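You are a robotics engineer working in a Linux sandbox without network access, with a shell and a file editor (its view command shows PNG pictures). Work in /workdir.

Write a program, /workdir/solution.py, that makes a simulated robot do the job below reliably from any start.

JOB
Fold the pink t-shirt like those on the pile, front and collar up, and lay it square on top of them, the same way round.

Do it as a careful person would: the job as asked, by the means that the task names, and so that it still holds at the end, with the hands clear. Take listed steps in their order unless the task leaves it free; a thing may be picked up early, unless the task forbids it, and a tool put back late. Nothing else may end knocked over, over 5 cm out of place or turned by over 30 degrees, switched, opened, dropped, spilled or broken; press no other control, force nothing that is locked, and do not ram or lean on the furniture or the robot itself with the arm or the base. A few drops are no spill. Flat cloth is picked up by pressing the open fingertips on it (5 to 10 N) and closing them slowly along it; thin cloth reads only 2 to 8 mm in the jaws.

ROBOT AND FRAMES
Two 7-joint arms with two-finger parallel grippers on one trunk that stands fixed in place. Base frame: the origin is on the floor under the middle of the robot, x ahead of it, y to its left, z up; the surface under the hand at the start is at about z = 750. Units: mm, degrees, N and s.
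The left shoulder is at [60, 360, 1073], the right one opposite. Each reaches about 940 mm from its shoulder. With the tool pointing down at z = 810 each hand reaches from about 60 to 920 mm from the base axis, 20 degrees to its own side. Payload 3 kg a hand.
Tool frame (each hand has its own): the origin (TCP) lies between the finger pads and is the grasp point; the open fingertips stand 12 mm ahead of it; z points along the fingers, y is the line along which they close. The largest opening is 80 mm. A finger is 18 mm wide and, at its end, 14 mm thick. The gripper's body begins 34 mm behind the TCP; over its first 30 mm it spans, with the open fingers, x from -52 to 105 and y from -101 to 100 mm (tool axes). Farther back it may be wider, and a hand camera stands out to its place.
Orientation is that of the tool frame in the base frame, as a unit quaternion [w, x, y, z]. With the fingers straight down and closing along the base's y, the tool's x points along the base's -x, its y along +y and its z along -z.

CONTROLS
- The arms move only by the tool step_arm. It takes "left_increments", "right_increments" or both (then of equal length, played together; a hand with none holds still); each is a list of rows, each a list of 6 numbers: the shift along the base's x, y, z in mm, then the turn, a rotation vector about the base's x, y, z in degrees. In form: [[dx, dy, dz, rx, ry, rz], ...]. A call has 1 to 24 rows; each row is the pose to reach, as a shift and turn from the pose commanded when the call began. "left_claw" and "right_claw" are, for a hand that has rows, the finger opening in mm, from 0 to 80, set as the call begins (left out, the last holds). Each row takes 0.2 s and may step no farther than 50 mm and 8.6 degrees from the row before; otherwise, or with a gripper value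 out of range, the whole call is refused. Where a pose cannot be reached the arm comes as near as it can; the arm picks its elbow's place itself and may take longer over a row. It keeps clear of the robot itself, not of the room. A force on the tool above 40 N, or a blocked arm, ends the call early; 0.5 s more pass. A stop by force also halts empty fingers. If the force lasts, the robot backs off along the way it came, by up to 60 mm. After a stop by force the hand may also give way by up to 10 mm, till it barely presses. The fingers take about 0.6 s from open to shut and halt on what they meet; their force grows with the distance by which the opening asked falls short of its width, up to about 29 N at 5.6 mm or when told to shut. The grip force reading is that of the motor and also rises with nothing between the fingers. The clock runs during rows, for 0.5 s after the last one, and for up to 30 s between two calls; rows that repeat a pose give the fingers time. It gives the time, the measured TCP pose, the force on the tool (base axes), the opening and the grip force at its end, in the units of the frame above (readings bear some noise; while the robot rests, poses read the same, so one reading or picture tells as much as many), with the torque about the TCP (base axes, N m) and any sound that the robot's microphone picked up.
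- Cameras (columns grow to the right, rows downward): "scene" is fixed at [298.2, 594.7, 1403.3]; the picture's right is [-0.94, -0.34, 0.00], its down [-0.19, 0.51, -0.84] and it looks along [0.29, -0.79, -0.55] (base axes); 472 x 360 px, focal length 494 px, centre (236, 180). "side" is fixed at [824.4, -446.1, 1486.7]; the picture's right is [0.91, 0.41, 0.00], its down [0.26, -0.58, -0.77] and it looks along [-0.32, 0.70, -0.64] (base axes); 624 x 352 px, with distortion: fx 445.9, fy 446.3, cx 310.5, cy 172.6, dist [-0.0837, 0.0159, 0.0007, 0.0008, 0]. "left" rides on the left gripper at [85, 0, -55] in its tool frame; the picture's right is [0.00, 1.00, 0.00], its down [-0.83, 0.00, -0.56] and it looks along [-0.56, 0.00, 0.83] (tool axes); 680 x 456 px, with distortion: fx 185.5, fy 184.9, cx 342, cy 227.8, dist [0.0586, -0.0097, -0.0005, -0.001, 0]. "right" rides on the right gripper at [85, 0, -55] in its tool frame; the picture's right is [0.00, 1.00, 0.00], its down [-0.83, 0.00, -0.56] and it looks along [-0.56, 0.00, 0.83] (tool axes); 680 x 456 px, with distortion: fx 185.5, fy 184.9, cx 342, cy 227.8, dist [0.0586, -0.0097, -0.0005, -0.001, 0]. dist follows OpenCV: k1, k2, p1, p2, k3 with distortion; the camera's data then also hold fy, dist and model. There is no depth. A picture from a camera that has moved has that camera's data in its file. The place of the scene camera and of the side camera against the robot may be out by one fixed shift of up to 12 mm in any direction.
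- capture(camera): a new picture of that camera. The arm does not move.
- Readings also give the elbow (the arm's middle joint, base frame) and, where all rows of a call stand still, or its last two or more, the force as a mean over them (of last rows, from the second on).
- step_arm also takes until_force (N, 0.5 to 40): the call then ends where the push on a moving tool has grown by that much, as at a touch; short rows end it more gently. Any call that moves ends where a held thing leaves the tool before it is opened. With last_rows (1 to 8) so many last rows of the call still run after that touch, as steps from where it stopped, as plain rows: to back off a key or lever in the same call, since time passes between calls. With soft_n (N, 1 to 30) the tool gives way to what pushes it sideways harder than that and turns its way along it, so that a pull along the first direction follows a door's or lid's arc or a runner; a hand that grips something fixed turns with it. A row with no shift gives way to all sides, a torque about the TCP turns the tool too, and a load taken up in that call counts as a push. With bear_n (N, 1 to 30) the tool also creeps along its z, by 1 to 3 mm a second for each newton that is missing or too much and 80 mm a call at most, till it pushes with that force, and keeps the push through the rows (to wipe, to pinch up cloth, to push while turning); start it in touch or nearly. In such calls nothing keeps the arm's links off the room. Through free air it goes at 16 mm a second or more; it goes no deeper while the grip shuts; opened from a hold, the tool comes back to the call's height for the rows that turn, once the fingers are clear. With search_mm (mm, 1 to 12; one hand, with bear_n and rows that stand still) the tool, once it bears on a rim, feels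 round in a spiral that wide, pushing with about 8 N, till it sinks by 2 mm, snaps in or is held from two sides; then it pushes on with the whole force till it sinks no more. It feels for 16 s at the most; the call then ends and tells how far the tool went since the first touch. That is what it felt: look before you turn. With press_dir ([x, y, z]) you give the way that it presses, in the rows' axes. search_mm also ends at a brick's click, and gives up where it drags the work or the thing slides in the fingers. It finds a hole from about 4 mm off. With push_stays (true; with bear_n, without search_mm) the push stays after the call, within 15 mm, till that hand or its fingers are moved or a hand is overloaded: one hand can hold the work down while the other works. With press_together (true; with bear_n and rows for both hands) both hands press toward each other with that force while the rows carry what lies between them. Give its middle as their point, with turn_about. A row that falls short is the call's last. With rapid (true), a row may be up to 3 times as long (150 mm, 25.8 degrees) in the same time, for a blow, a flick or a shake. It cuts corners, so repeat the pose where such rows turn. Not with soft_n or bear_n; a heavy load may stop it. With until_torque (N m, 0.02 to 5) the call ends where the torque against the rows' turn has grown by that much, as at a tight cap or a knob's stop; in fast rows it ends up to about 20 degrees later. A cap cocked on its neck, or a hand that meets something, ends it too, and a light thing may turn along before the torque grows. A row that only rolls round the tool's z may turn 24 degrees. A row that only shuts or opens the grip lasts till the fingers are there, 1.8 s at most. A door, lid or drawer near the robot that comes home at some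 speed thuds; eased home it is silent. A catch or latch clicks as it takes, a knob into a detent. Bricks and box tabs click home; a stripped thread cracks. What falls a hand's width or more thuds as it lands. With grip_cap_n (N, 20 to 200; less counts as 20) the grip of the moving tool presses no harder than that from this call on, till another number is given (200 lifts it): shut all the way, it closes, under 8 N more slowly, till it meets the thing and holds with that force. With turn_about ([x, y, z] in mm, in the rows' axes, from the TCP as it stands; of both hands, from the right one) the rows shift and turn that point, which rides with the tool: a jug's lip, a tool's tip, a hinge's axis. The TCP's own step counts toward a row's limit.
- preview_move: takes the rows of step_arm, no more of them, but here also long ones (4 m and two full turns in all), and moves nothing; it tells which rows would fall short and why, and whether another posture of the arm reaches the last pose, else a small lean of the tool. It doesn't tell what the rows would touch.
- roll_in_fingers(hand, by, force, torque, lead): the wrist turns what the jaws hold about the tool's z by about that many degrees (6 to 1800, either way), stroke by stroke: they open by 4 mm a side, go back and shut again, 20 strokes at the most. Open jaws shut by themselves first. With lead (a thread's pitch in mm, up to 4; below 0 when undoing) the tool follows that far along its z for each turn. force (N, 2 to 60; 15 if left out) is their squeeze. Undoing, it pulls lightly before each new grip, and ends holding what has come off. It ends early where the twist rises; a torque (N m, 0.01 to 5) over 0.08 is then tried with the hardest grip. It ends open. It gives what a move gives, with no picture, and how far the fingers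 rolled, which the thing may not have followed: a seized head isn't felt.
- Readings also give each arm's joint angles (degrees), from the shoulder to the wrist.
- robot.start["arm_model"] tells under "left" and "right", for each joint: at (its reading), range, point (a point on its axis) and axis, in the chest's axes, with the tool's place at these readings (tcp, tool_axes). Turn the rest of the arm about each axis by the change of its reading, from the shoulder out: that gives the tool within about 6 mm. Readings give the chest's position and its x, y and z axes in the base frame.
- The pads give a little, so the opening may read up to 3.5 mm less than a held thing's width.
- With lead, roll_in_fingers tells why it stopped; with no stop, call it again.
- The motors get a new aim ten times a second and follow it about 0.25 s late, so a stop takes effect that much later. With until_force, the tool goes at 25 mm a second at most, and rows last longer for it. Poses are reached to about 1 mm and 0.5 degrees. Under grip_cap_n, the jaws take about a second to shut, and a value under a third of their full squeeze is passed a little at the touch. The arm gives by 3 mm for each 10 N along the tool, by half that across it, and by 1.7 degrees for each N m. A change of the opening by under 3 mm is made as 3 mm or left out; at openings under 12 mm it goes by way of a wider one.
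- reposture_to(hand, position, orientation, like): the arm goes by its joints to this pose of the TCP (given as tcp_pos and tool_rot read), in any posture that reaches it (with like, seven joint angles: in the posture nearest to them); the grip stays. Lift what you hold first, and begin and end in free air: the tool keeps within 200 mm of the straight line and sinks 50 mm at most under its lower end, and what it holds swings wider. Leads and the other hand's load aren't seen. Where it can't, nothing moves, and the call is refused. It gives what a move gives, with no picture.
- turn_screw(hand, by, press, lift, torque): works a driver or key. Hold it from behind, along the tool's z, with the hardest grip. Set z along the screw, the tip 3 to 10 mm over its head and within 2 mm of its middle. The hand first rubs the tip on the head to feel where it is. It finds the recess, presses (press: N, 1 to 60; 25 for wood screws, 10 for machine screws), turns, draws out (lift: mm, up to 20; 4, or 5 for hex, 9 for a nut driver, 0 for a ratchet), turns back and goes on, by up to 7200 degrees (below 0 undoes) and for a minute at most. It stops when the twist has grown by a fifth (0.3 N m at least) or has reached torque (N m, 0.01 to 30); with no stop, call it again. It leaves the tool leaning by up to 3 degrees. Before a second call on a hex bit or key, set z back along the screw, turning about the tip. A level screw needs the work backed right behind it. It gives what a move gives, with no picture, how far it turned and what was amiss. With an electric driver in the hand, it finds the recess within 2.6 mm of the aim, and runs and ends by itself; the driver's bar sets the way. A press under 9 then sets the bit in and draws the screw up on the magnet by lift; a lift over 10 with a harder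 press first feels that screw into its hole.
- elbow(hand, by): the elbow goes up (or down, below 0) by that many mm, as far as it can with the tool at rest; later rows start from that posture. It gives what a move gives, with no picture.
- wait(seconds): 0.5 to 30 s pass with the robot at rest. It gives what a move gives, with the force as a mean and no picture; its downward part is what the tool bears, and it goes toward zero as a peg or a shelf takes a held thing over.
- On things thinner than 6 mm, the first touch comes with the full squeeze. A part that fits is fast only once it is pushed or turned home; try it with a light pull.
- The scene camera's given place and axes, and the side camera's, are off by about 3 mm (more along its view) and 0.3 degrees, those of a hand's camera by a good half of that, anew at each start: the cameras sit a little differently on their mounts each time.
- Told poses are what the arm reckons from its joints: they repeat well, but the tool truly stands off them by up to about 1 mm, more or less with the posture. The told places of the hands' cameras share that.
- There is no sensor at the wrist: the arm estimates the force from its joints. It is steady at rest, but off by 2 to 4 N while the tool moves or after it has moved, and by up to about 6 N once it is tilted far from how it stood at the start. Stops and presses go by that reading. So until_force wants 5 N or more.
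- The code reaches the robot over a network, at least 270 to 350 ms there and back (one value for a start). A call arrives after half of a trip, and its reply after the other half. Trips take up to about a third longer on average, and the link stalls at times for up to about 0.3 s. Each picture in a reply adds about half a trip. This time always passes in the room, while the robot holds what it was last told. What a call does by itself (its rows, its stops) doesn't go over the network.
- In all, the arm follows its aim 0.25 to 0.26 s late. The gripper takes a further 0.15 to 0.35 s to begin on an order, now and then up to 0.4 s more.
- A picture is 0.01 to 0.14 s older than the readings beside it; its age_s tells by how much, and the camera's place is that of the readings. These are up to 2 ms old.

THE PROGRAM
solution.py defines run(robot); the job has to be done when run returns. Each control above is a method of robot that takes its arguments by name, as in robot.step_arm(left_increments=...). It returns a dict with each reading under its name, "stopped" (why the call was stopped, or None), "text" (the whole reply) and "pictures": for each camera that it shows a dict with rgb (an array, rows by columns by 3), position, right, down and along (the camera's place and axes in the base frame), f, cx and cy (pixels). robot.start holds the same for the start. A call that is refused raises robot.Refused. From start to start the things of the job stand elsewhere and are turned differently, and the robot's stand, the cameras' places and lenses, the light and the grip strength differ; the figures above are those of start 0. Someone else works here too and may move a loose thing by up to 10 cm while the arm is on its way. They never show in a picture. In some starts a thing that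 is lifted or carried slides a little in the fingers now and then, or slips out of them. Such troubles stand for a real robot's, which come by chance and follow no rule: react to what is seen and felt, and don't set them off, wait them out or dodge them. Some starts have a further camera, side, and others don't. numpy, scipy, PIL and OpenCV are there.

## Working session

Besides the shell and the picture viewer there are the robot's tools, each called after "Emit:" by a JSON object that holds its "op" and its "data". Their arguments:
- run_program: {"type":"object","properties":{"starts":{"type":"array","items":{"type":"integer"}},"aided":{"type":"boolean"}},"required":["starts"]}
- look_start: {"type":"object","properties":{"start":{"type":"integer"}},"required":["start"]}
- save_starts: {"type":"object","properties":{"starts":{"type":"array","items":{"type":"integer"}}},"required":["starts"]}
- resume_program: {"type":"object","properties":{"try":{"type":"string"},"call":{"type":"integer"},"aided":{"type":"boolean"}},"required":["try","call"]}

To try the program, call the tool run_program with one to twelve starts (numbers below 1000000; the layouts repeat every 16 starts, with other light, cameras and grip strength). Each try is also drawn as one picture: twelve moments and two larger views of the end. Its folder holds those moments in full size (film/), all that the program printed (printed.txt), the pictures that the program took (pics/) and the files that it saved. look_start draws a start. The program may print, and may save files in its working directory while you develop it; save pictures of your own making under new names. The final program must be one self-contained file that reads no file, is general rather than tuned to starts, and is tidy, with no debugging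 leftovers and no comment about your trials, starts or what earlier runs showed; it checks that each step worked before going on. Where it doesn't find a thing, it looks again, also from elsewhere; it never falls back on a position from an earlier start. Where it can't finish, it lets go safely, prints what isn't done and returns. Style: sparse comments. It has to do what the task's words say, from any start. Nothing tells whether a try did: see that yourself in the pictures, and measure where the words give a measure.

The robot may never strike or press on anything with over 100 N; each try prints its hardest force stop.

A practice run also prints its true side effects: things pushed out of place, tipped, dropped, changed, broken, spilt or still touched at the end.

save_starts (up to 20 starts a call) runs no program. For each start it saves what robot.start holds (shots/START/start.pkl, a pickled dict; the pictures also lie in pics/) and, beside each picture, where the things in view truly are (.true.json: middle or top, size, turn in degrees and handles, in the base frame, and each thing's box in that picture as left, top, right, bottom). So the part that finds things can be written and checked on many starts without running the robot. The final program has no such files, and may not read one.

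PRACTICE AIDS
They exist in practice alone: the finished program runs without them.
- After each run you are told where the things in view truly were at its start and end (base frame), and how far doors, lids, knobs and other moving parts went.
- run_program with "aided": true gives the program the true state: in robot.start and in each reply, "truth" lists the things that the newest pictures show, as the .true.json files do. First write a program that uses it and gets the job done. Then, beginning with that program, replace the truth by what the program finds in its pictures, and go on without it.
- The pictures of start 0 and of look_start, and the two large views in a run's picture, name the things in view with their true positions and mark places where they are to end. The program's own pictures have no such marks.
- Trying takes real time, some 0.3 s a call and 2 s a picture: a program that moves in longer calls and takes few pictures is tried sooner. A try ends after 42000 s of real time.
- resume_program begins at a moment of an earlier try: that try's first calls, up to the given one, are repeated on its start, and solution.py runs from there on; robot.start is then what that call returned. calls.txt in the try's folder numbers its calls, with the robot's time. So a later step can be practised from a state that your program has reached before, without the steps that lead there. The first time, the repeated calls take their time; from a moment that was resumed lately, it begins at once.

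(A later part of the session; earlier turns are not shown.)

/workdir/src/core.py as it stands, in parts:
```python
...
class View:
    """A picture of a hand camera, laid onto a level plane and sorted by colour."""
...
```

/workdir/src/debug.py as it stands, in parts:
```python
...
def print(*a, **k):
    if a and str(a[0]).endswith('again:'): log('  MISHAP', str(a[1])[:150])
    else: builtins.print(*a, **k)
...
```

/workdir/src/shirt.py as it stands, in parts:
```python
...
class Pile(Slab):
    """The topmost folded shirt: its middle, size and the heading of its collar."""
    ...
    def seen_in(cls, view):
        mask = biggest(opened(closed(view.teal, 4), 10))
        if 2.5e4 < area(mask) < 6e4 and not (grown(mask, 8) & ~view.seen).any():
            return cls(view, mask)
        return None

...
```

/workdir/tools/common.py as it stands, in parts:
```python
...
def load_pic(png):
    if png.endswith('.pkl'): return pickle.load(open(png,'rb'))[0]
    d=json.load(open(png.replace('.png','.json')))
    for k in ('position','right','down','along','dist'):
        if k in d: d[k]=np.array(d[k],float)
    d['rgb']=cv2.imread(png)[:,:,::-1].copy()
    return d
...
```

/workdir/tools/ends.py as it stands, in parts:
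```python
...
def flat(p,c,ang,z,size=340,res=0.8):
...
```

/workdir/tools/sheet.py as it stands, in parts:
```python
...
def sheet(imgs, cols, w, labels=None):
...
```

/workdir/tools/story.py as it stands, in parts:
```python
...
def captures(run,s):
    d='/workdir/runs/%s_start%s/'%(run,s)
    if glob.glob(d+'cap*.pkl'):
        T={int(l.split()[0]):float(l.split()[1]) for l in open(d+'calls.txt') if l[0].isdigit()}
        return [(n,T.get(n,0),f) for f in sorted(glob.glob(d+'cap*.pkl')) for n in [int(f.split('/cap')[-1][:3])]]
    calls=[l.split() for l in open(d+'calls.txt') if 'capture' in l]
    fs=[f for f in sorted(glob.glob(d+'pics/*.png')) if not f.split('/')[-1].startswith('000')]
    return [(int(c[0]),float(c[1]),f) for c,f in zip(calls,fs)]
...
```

View /workdir/v/a.png

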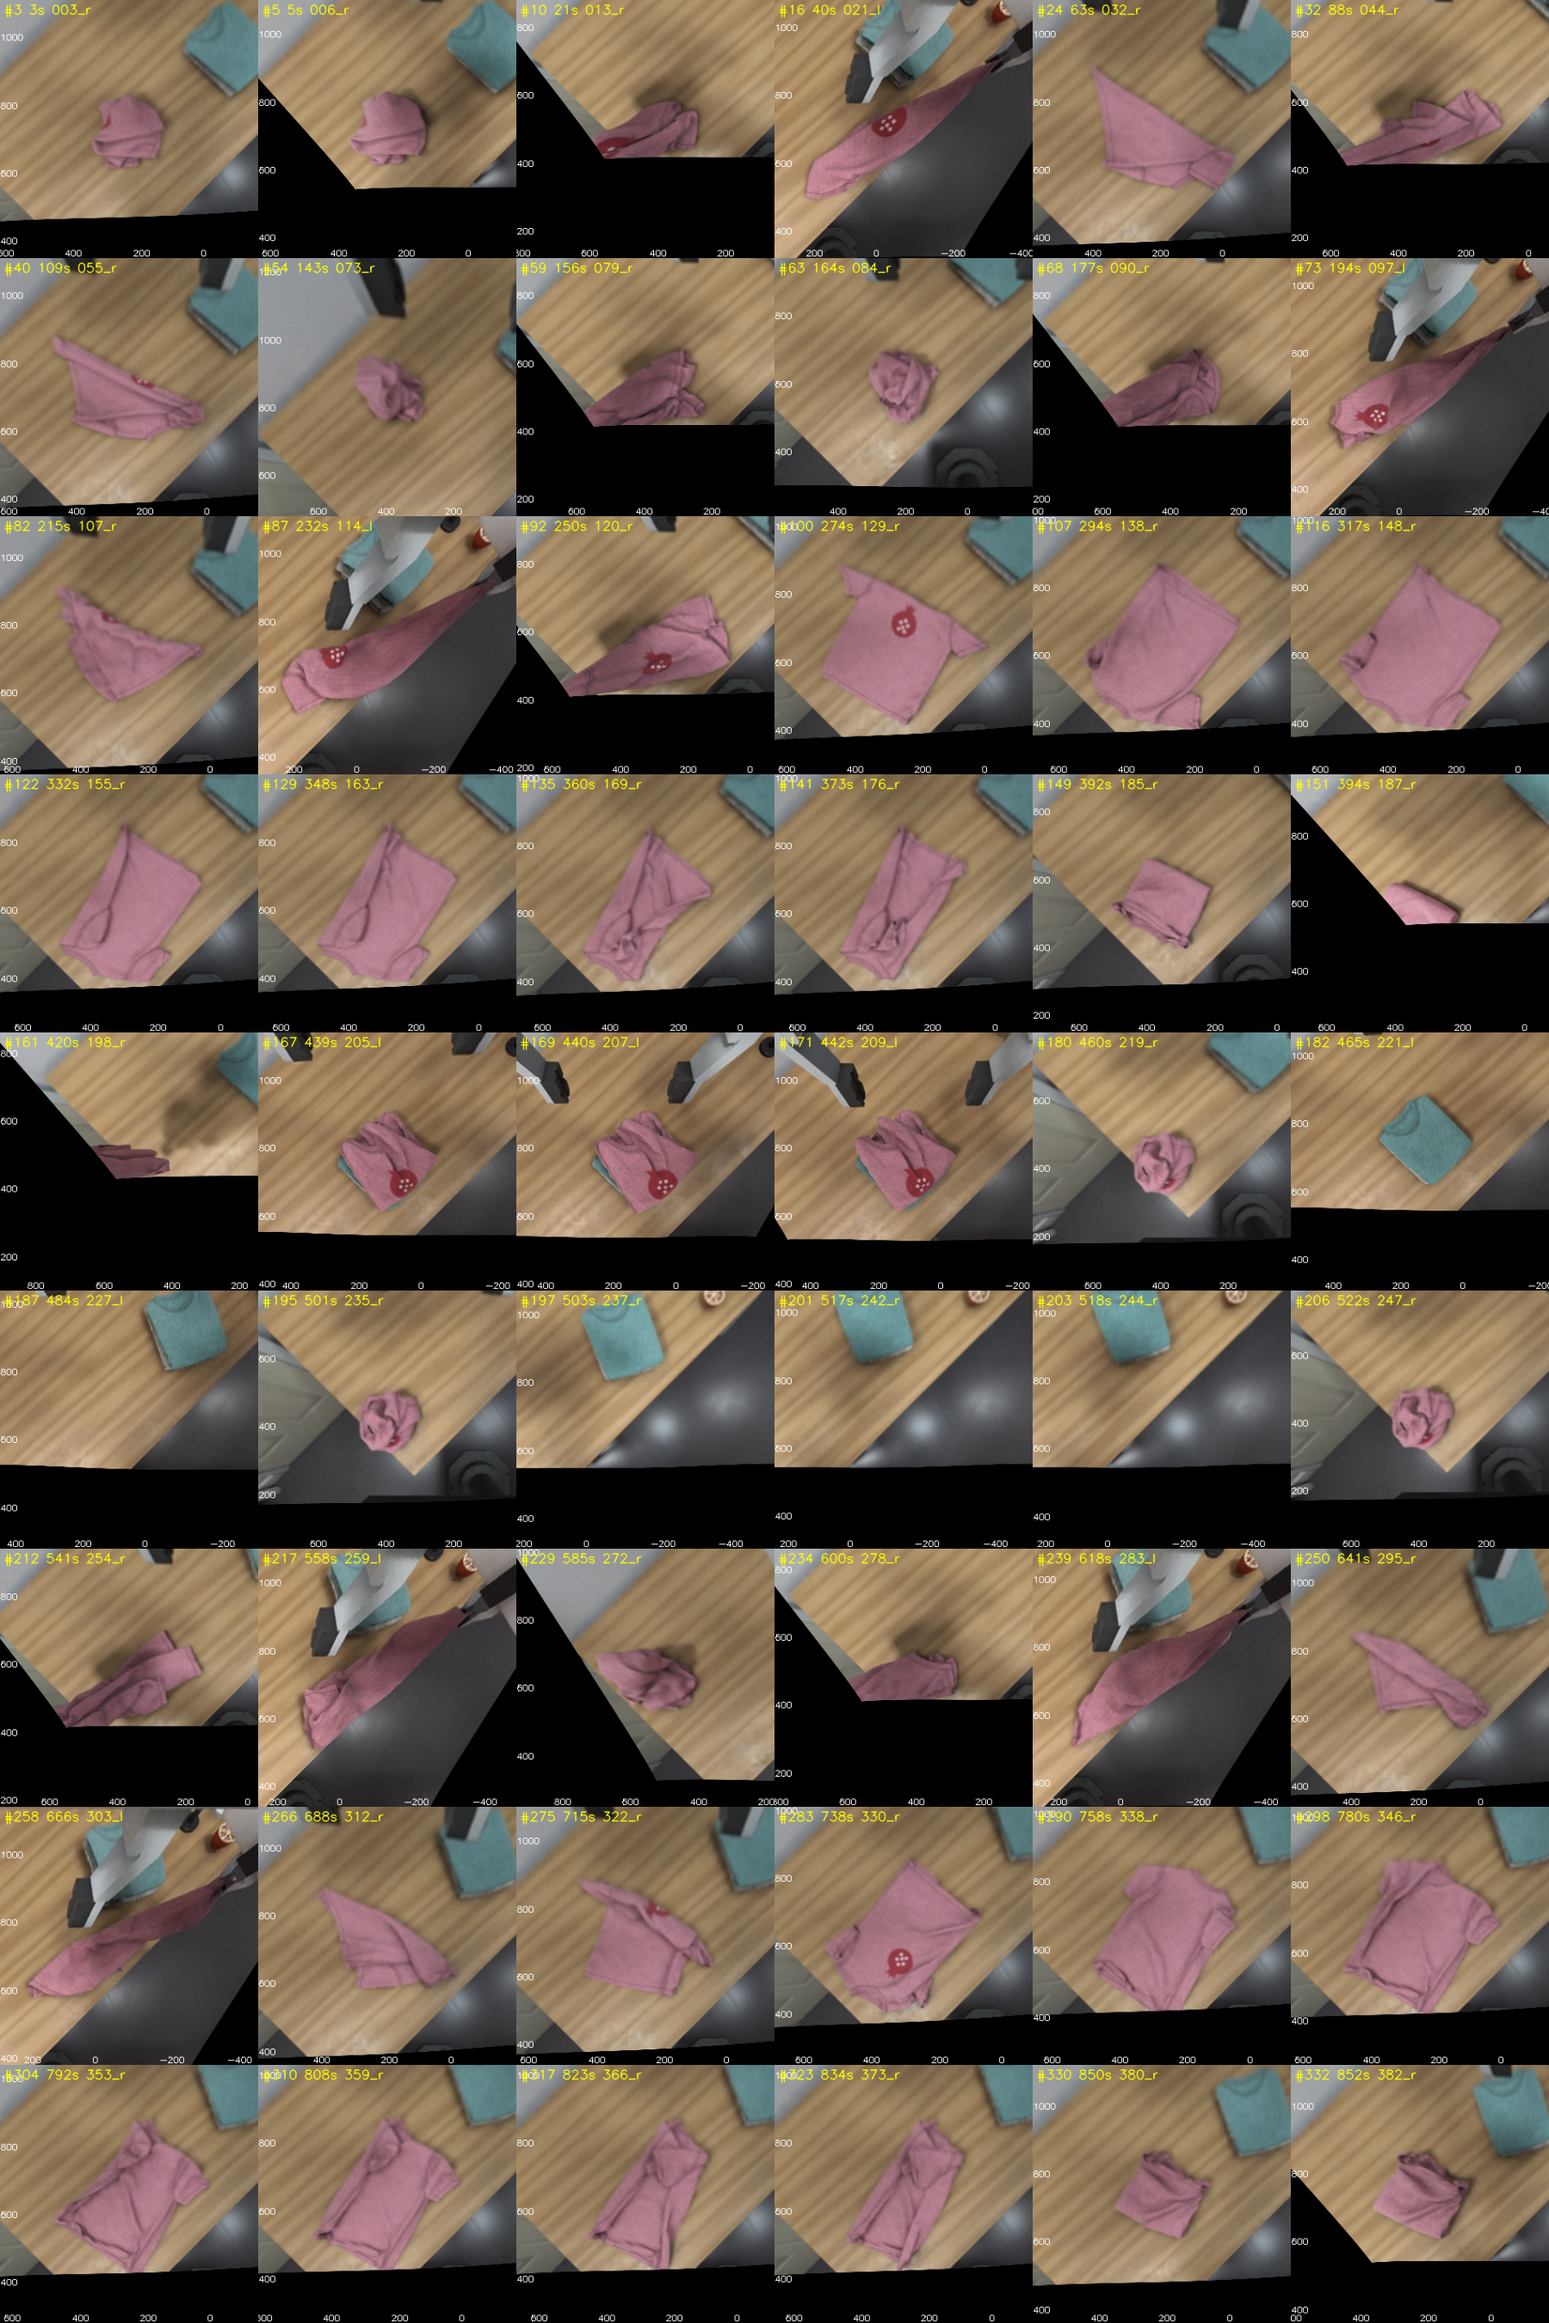

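View /workdir/runs/028_start212/film.png

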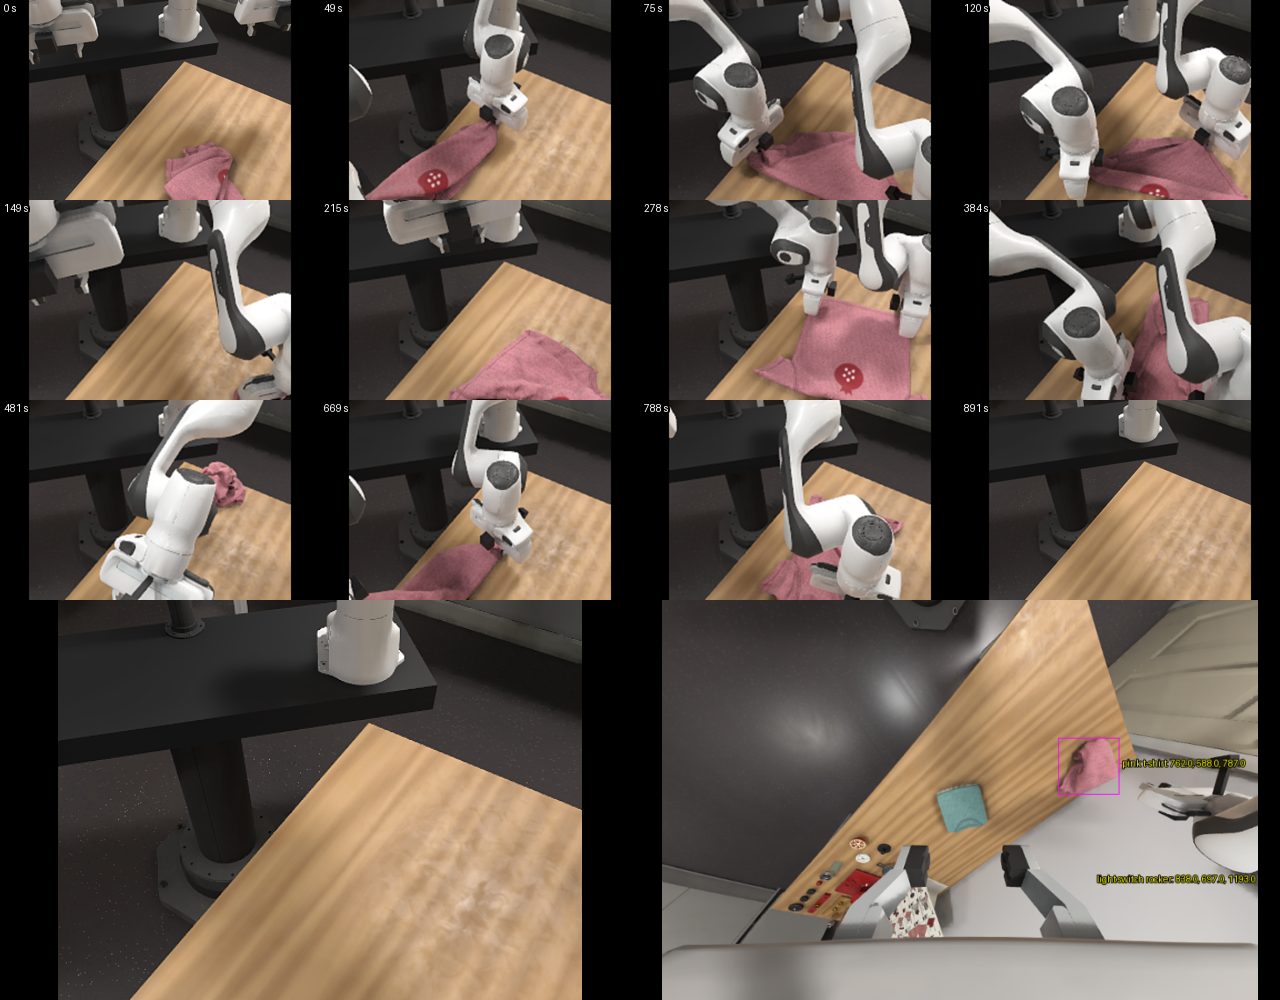

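```bash
cd /workdir; python tools/finals.py >/dev/null; python tools/shares.py; cat src/shear.py; cat tools/replay.py | head -40
```

```text
020/144:80 fur 0.18 col  18 crest  64 | print w 62 r 25 area 2892 bh 0.38 size [-18.   8.] fill 0.91 over 5
020/145:102 fur 0.35 col -34 crest  67 | print w 63 r 19 area 2380 bh 0.22 size [-20.  15.] fill 0.89 over 4
020/146:70 fur 0.07 col  -2 crest  64 | print w 63 r 14 area 3372 bh 0.16 size [-2. 21.] fill 0.94 over 9
020/149:109 fur 0.49 col  40 crest  64 | print w 39 r 11 area 864 bh 0.16 size [-28.  28.] fill 0.84 over 5
020/150:81 fur 0.07 col   4 crest  49 | print w 69 r 31 area 4216 bh 0.11 size [-9.  2.] fill 0.97 over 9
020/151:85 fur 0.12 col  22 crest  46 | print w 70 r 30 area 4128 bh 0.19 size [ 1. 24.] fill 0.90 over 7
020/152:88 fur 0.11 col  16 crest  58 | print w 67 r 30 area 4028 bh 0.16 size [-8. -2.] fill 0.98 over 15
020/156:95 fur 0.10 col  -2 crest  49 | print w 69 r 31 area 4092 bh 0.20 size [-2. 21.] fill 0.95 over 7
020/157:55 fur 0.15 col   2 crest  43 | print w 70 r 30 area 4096 bh 0.15 size [-13.  10.] fill 0.98 over 6
020/159:79 fur 0.20 col   0 crest  55 | print w 68 r 26 area 3244 bh 0.41 size [-15.  -2.] fill 0.92 over 7
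021/160:82 fur 0.25 col  -4 crest  58 | print w 65 r 14 area 3348 bh 0.40 size [-6. -3.] fill 0.93 over 6
021/161:111 fur 0.24 col -30 crest  61 | print w 64 r 29 area 3944 bh 0.19 size [ -2. -11.] fill 0.94 over 9
021/162:86 fur 0.08 col  12 crest  52 | print w 65 r 32 area 4424 bh 0.08 size [-2. -7.] fill 0.95 over 10
021/165:75 fur 0.33 col  -6 crest  61 | print w 41 r 17 area 1968 bh 0.20 size [-12.  -2.] fill 0.91 over 7
021/166:72 fur 0.12 col  12 crest  46 | print w 67 r 32 area 4448 bh 0.12 size [-2. -0.] fill 0.96 over 4
021/168:83 fur 0.16 col -10 crest  64 | print w 64 r 29 area 3800 bh 0.19 size [  7. -10.] fill 0.92 over 8
021/169:84 fur 0.13 col   6 crest  52 | print w 67 r 32 area 4492 bh 0.15 size [-1. -1.] fill 0.95 over 8
021/173:79 fur 0.11 col   2 crest  64 | print w 64 r 27 area 3484 bh 0.21 size [ -7. -16.] fill 0.98 over 8
021/175:67 fur 0.10 col   4 crest  46 | print w 66 r 33 area 4288 bh 0.18 size [-3. -0.] fill 0.96 over 6
023/176:76 fur 0.05 col  -4 crest  40 | print w 68 r 31 area 4160 bh 0.08 size [-0.  0.] fill 0.96 over 4
023/178:80 fur 0.08 col   4 crest  49 | print w 72 r 35 area 4792 bh 0.10 size [-1.  3.] fill 0.95 over 8
023/179:96 fur 0.08 col  -6 crest  40 | print w 68 r 33 area 4556 bh 0.10 size [  2. -10.] fill 0.93 over 6
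023/181:102 fur 0.08 col   2 crest  40 | print w 69 r 33 area 4476 bh 0.10 size [-2.  3.] fill 0.97 over 4
023/183:65 fur 0.06 col   0 crest  34 | print w 73 r 35 area 4892 bh 0.04 size [-2. -6.] fill 0.95 over 4
023/186:66 fur 0.08 col -10 crest  37 | print w 69 r 32 area 4296 bh 0.11 size [ 0. 13.] fill 0.96 over 5
023/187:120 fur 0.06 col  14 crest  37 | print w 71 r 33 area 4512 bh 0.08 size [ 7. -2.] fill 0.94 over 5
023/189:87 fur 0.04 col -18 crest  46 | print w 70 r 32 area 4368 bh 0.07 size [-6. 10.] fill 0.96 over 5
023/190:99 fur 0.18 col   6 crest  43 | print w 64 r 28 area 3812 bh 0.16 size [-6.  3.] fill 0.93 over 6
023/191:57 fur 0.14 col  -2 crest  40 | print w 70 r 30 area 4136 bh 0.07 size [-1. -5.] fill 0.92 over 6
025/192:71 fur 0.05 col -12 crest  37 | print w 69 r 33 area 4580 bh 0.07 size [  1. -10.] fill 0.96 over 6
025/193:169 fur 0.09 col  26 crest  43 | print w 71 r 34 area 4656 bh 0.11 size [-2.  5.] fill 0.95 over 9
025/194:86 fur 0.07 col  12 crest  46 | print w 70 r 33 area 4564 bh 0.09 size [-1.  7.] fill 0.96 over 6
025/195:76 fur 0.08 col  22 crest  37 | print w 64 r 17 area 3516 bh 0.05 size [-11.  -6.] fill 0.98 over 8
025/196:91 fur 0.17 col   6 crest  43 | print w 67 r 32 area 4220 bh 0.09 size [ -1. -11.] fill 0.97 over 12
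025/197:77 fur 0.05 col  16 crest  37 | print w 67 r 32 area 4424 bh 0.05 size [-4. -5.] fill 0.96 over 6
025/198:67 fur 0.09 col   8 crest  40 | print w 70 r 32 area 4436 bh 0.04 size [-2. -9.] fill 0.97 over 6
025/199:59 fur 0.15 col   0 crest  40 | print w 69 r 27 area 3976 bh 0.10 size [-5.  4.] fill 0.98 over 5
025/200:160 fur 0.11 col -26 crest  52 | print w 72 r 34 area 4732 bh 0.11 size [-12.  -2.] fill 0.94 over 3
025/201:119 fur 0.20 col  -8 crest  46 | print w 69 r 32 area 4504 bh 0.07 size [-4. 10.] fill 0.91 over 4
025/202:60 fur 0.16 col  10 crest  37 | print w 68 r 33 area 4516 bh 0.05 size [-3. -8.] fill 0.97 over 5
025/203:67 fur 0.06 col   0 crest  37 | print w 69 r 33 area 4448 bh 0.09 size [ -4. -17.] fill 0.94 over 10
028/204:103 fur 0.11 col -20 crest  37 | print w 68 r 33 area 4480 bh 0.08 size [2. 1.] fill 0.97 over 5
028/205:80 fur 0.11 col  12 crest  40 | print w 73 r 28 area 4128 bh 0.24 size [-4. 10.] fill 0.94 over 9
028/206:105 fur 0.06 col   0 crest  37 | print w 68 r 32 area 4268 bh 0.09 size [-0.  8.] fill 0.96 over 5
028/207:80 fur 0.10 col   0 crest  40 | print w 72 r 32 area 4524 bh 0.17 size [-4. -2.] fill 0.92 over 6
028/208:77 fur 0.18 col   0 crest  40 | print w 60 r 26 area 3348 bh 0.25 size [-8.  5.] fill 0.93 over 8
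028/208:159 fur 0.04 col  14 crest  40 | print w 69 r 34 area 4716 bh 0.09 size [-2.  2.] fill 0.99 over 9
028/209:72 fur 0.13 col  54 crest  37 | print w 68 r 31 area 4352 bh 0.07 size [-9.  2.] fill 0.97 over 5
028/209:158 fur 0.06 col  -4 crest  37 | print w 66 r 32 area 4456 bh 0.08 size [-2.  3.] fill 0.95 over 4
028/210:112 fur 0.25 col -36 crest  46 | print w 70 r 34 area 4460 bh 0.15 size [ -3. -14.] fill 0.96 over 10
028/210:198 fur 0.09 col   2 crest  40 | print w 72 r 31 area 4452 bh 0.09 size [-1. -4.] fill 0.93 over 5
028/211:77 fur 0.06 col   4 crest  43 | print w 70 r 33 area 4532 bh 0.06 size [-7. -1.] fill 0.96 over 1
028/211:161 fur 0.07 col   6 crest  37 | print w 68 r 21 area 3700 bh 0.07 size [-1. 12.] fill 0.96 over 4
028/212:167 fur 0.27 col -10 crest  52 | print w 68 r 28 area 3584 bh 0.18 size [-7.  2.] fill 0.96 over 12
028/213:77 fur 0.09 col   0 crest  37 | print w 71 r 35 area 4688 bh 0.05 size [-0. -4.] fill 0.97 over 6
028/214:61 fur 0.05 col  20 crest  40 | print w 67 r 33 area 4360 bh 0.09 size [-1. -2.] fill 0.97 over 7
028/215:58 fur 0.10 col   6 crest  40 | print w 70 r 34 area 4584 bh 0.15 size [-6. -6.] fill 0.97 over 6

def piles(s, tag, home):
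    T = {t['name'][7:11]: t for r in (s.arms.robot.capture(camera=c) for c in HANDS) for t in r['truth'] if 'folded' in t['name']}
    f = lambda t: (turned(np.array(t['centre'][:2]) - home, -46).round().tolist(), t['yaw'] + 44)
    builtins.print(tag, {k: f(t) for k, t in T.items()})
def setup(spy):
    k = START // 16; far = START % 16 == 4
    height, lean = [5, 15, 24][k % 3], [44, 44, 52, 44][k // 3 % 4]; home = [958, -53] if far else [887, -124]
    def push_pile(self, back):
        hand = max(HANDS, key=lambda h: direction(bearing(h, self.home)) @ back)
        side = self.pile.centre - (self.pile.size[1] / 2 + 5) * unit(back)
        poses = [leaning_pose(hand, side + ahead * unit(back), height, heading(back)) for ahead in np.arange(-45, np.linalg.norm(back), 4)]
        end = max(poses, key=lambda pose: pose[0][:2] @ unit(back) + 9 * min(slack(hand, *pose) - 3, 0))
        clear = (end[0] - [*(60 * unit(back)), 0], end[1])
        self.move([self.aside(OTHER[hand], self.home), {hand: raised(poses[0], 220)}, {hand: raised(poses[0], 50)}], {hand: 80}, 100)
        for goal in (poses[0], poses[len(poses) // 2], end):
            self.move([({hand: goal}, 14)])
            m = self.arms.measured(hand)
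            builtins.print('  off', (m[0] - goal[0]).round(), Rotation.from_matrix(m[1] @ goal[1].T).as_rotvec(degrees=True).round(), 'line', round(heading(m[1][:, 1]) % 180), 'j7', self.arms.last[hand + '_joint angles'][6])
        self.move([({hand: clear}, 25), {hand: raised(clear, 150)}])
        return hand
    def work(s):
        builtins.print('height', height)
        s.survey(); s.find_pile(s.teal_spot(s.views))
        s.draw_pile(RIGHT, 150.0 if far else 195.0)
        piles(s, 'dragged', home)
        s.view_from_above(s.home, 40, push_pile(s, s.home - s.pile.centre)); piles(s, 'pushed', home)
    Job.work = work; spy.cap = 90
# replay.py RUN start:cap ... : the spreading decision on saved pictures
import sys,pickle,glob,os,numpy as np
sys.path.insert(0,'/workdir/tools')
from dry import Fake
src=''.join(open('/workdir/src/%s.py'%n).read() for n in('core','shirt','job')); exec(src)
def views(run,s,n):
    d='/workdir/runs/%s_start%s/'%(run,s)
    l=pickle.load(open(d+'cap%03d_left.pkl'%(n-1),'rb')); r=pickle.load(open(d+'cap%03d_right.pkl'%n,'rb'))
    return [View(l[0]),View(r[0])], r[1]
JOBS={}
def job(run,s):
    if (run,s) not in JOBS:
        j=Job(Fake(int(s))); j.table=Table(j.views+views(run,s,3)[0]); JOBS[run,s]=j
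    return JOBS[run,s]
if __name__=='__main__':
  run=sys.argv[1]
  for a in sys.argv[2:]:
    s,n=a.split(':'); j=job(run,s); j.views,t=views(run,s,int(n)); m=j.cloth(j.views); sh=Shirt(m)
    print(a,'err %.1f area %d'%(sh.error,area(m)/1e3),'crease',sh.crease.round(),'scale',sh.scale.round(2))
    for name,p in(('hem',HEM),('slv',SLEEVE)):
        for side in(1,-1):
            pt=mirrored(p,side); g=sh.place(pt); tip=tip_near(m,g,g-sh.edge.mean(axis=0)); twin=pt-2*sh.beyond(pt)*direction(sh.crease[0])
            T=np.array(t['own_corners'])[:,:2]; d=np.linalg.norm(T-tip,axis=1)
            print('   ',name,g.round(),'tip',tip.round(),'ang %d'%corner_angle(m,tip),'cov %d %d'%(sample(Shirt.DEPTH,twin+Shirt.ANCHOR,-200),sh.beyond(pt)),'ok' if sh.corner(pt) is not None else '--','true',d.argmin(),int(d.min()),'space %d'%j.table.space(tip))
        c=[sh.corner(mirrored(p,side)) for side in(1,-1)]
        if all(x is not None for x in c): print('    margin',max(pair_margin(*c,850),pair_margin(*c[::-1],850)).round(), np.linalg.norm(c[0]-c[1]).round())
```

View /workdir/v/a.png

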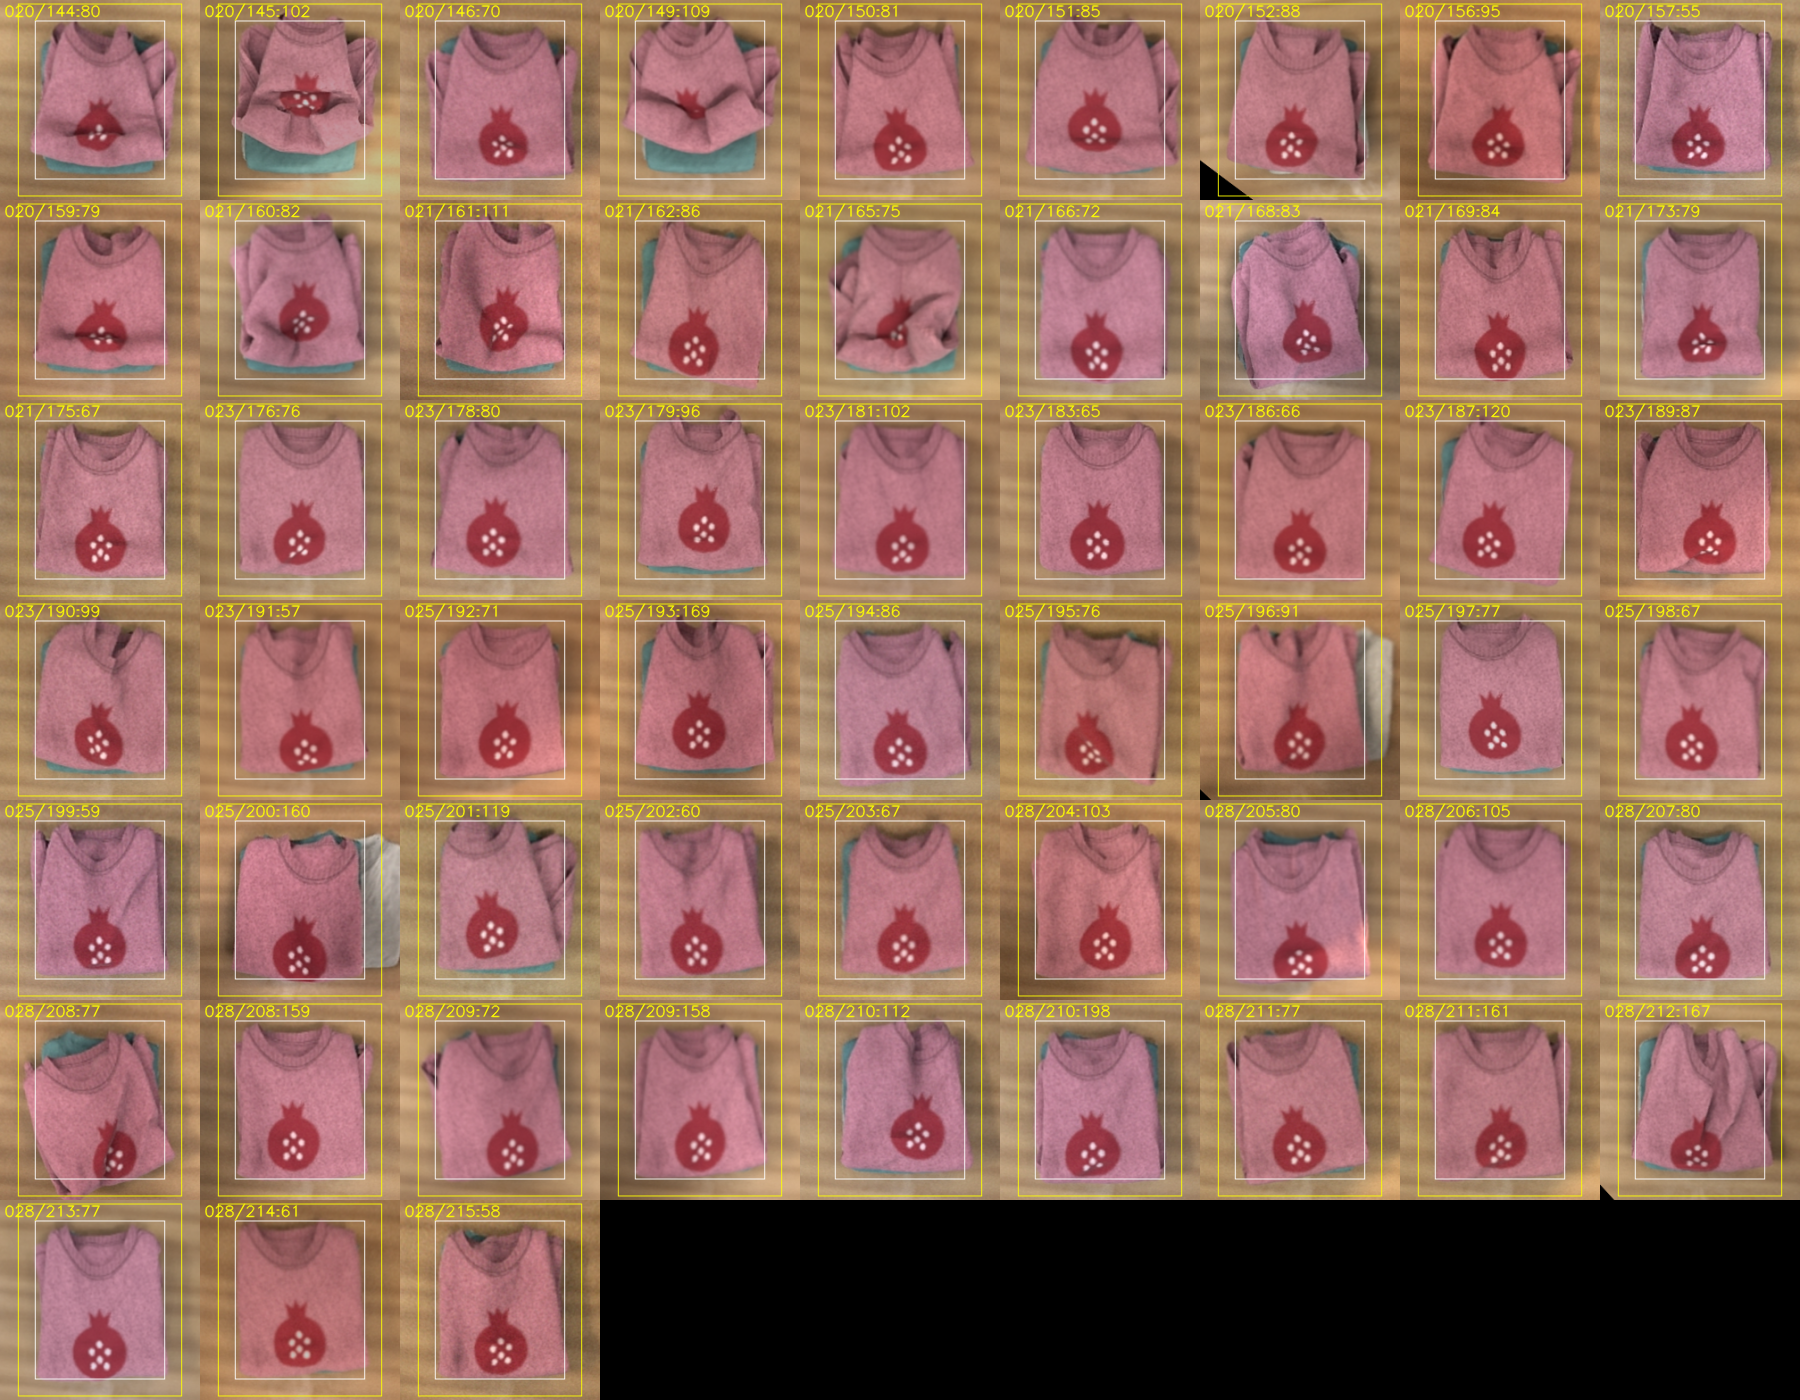

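```bash
cd /workdir; cat > tools/pt.py <<'E'
# pt.py RUN start: the pile in every single capture
import sys; sys.path.insert(0,'/workdir/tools')
from why import *
from ends import flat, sheet
run,s=sys.argv[1:3]; C=captures(run,s); ims=[];names=[]
for i,(n,t,f) in enumerate(C):
    if i+1<len(C) and C[i+1][0]==n+1 or i and C[i-1][0]==n-1: continue
    p=load_pic(f)
    try: q=Pile.seen_in(View(p,32))
    except Mishap: q=None
    if q and abs(p['position'][2]-1140)<90:
        print(n,t,f.split('/')[-1],'cam',p['position'].round(),'pile',q.centre.round(),round(q.angle),q.size.round()); ims.append(flat(p,q.centre,46,785,420,1.2)); names.append('%d'%n)
cv2.imwrite('/workdir/v/a.png',sheet(ims,5,340,names))
E
python tools/pt.py 028 212; sed -n 150,210p runs/028_start212/calls.txt | awk '{printf "%s:%s:%s ", $1,$2,substr($4,1,4)}'
```

```text
5 5.5 006_right.png cam [ 690. -150. 1152.] pile [955. -53.] 48 [217. 184.]
151 394.9 187_right.png cam [ 684. -135. 1153.] pile [956. -53.] 48 [219. 185.]
161 420.2 198_right.png cam [ 595.   49. 1147.] pile [751. 134.] 47 [217. 185.]
182 465.3 221_left.png cam [ 688.  148. 1154.] pile [752. 135.] 47 [219. 184.]
187 484.3 227_left.png cam [ 659.   68. 1154.] pile [922. -91.] 21 [216. 183.]
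197 503.5 237_right.png cam [ 690. -154. 1152.] pile [924. -91.] 21 [217. 183.]
201 517.1 242_right.png cam [ 684. -136. 1152.] pile [968. -53.] 19 [218. 182.]
203 518.7 244_right.png cam [ 686. -139. 1152.] pile [968. -53.] 19 [218. 181.]
332 852.1 382_right.png cam [ 686. -139. 1153.] pile [969. -53.] 19 [218. 182.]
150:394.6:step 151:394.9:capt 152:398.0:step 153:399.0:step 154:401.6:step 155:404.4:step 156:408.2:step 157:409.9:step 158:415.5:step 159:416.8:step 160:419.9:step 161:420.2:capt 162:424.9:step 163:429.4:step 164:432.4:step 165:436.4:step 166:438.8:step 167:439.1:capt 168:440.4:step 169:440.7:capt 170:442.0:step 171:442.3:capt 172:444.7:step 173:445.7:step 174:446.7:step 175:449.0:step 176:452.0:step 177:456.1:step 178:459.9:step 179:460.3:capt 180:460.8:capt 181:465.0:step 182:465.3:capt 183:471.7:step 184:477.3:step 185:480.7:step 186:483.9:step 187:484.3:capt 188:488.5:step 189:490.2:step 190:493.0:step 191:494.6:step 192:496.2:step 193:500.2:step 194:500.6:capt 195:501.1:capt 196:503.2:step 197:503.5:capt 198:509.1:step 199:513.4:step 200:516.8:step 201:517.1:capt 202:518.3:step 203:518.7:capt 204:521.7:step 205:522.0:capt 206:522.5:capt 207:525.9:step 208:527.0:step 209:532.8:step 210:539.1:step 
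```

View /workdir/v/a.png

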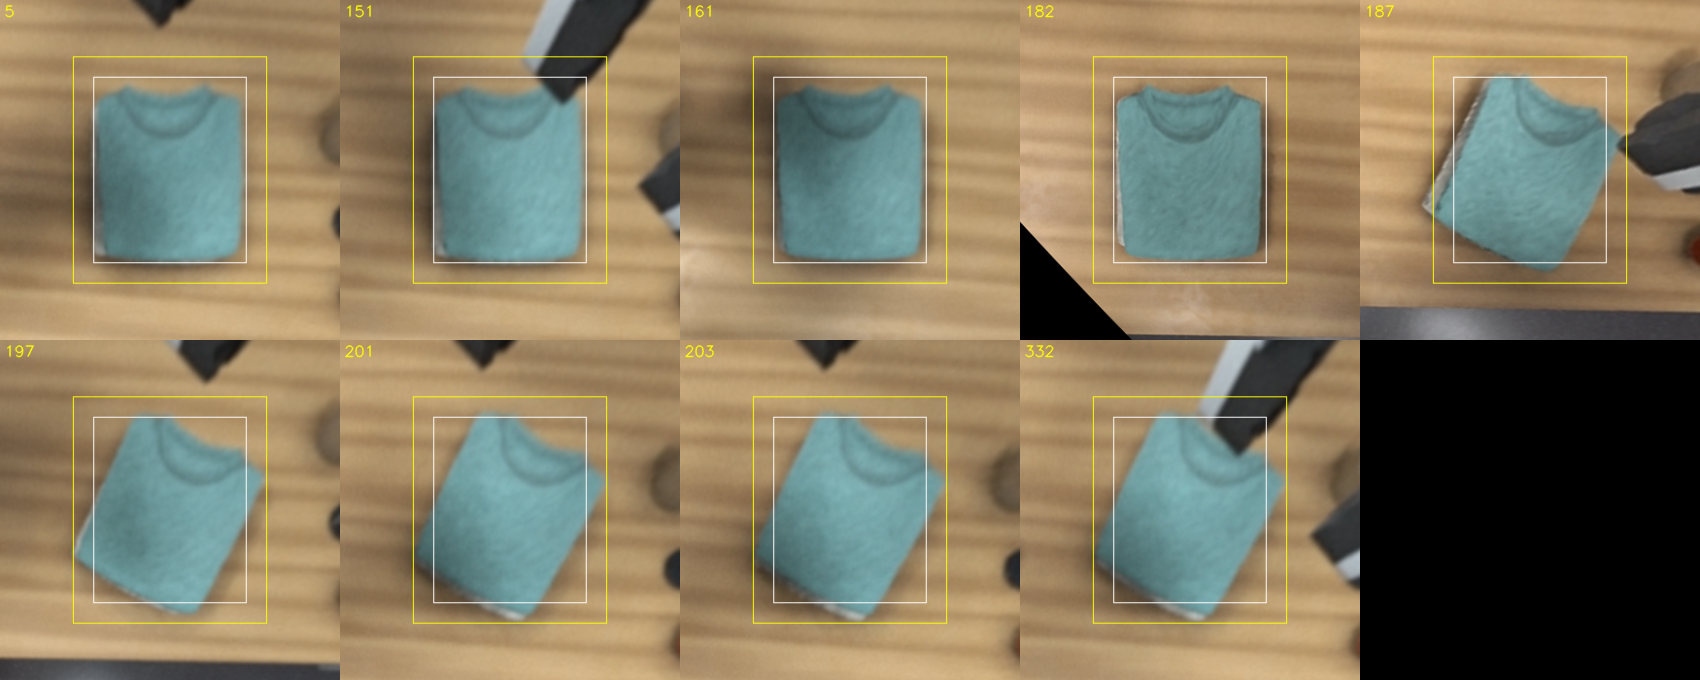

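```bash
cd /workdir; python tools/story.py 025 200; cp v/a.png v/b.png; python tools/story.py 025 196 0 480
```

```text
(no output)
```

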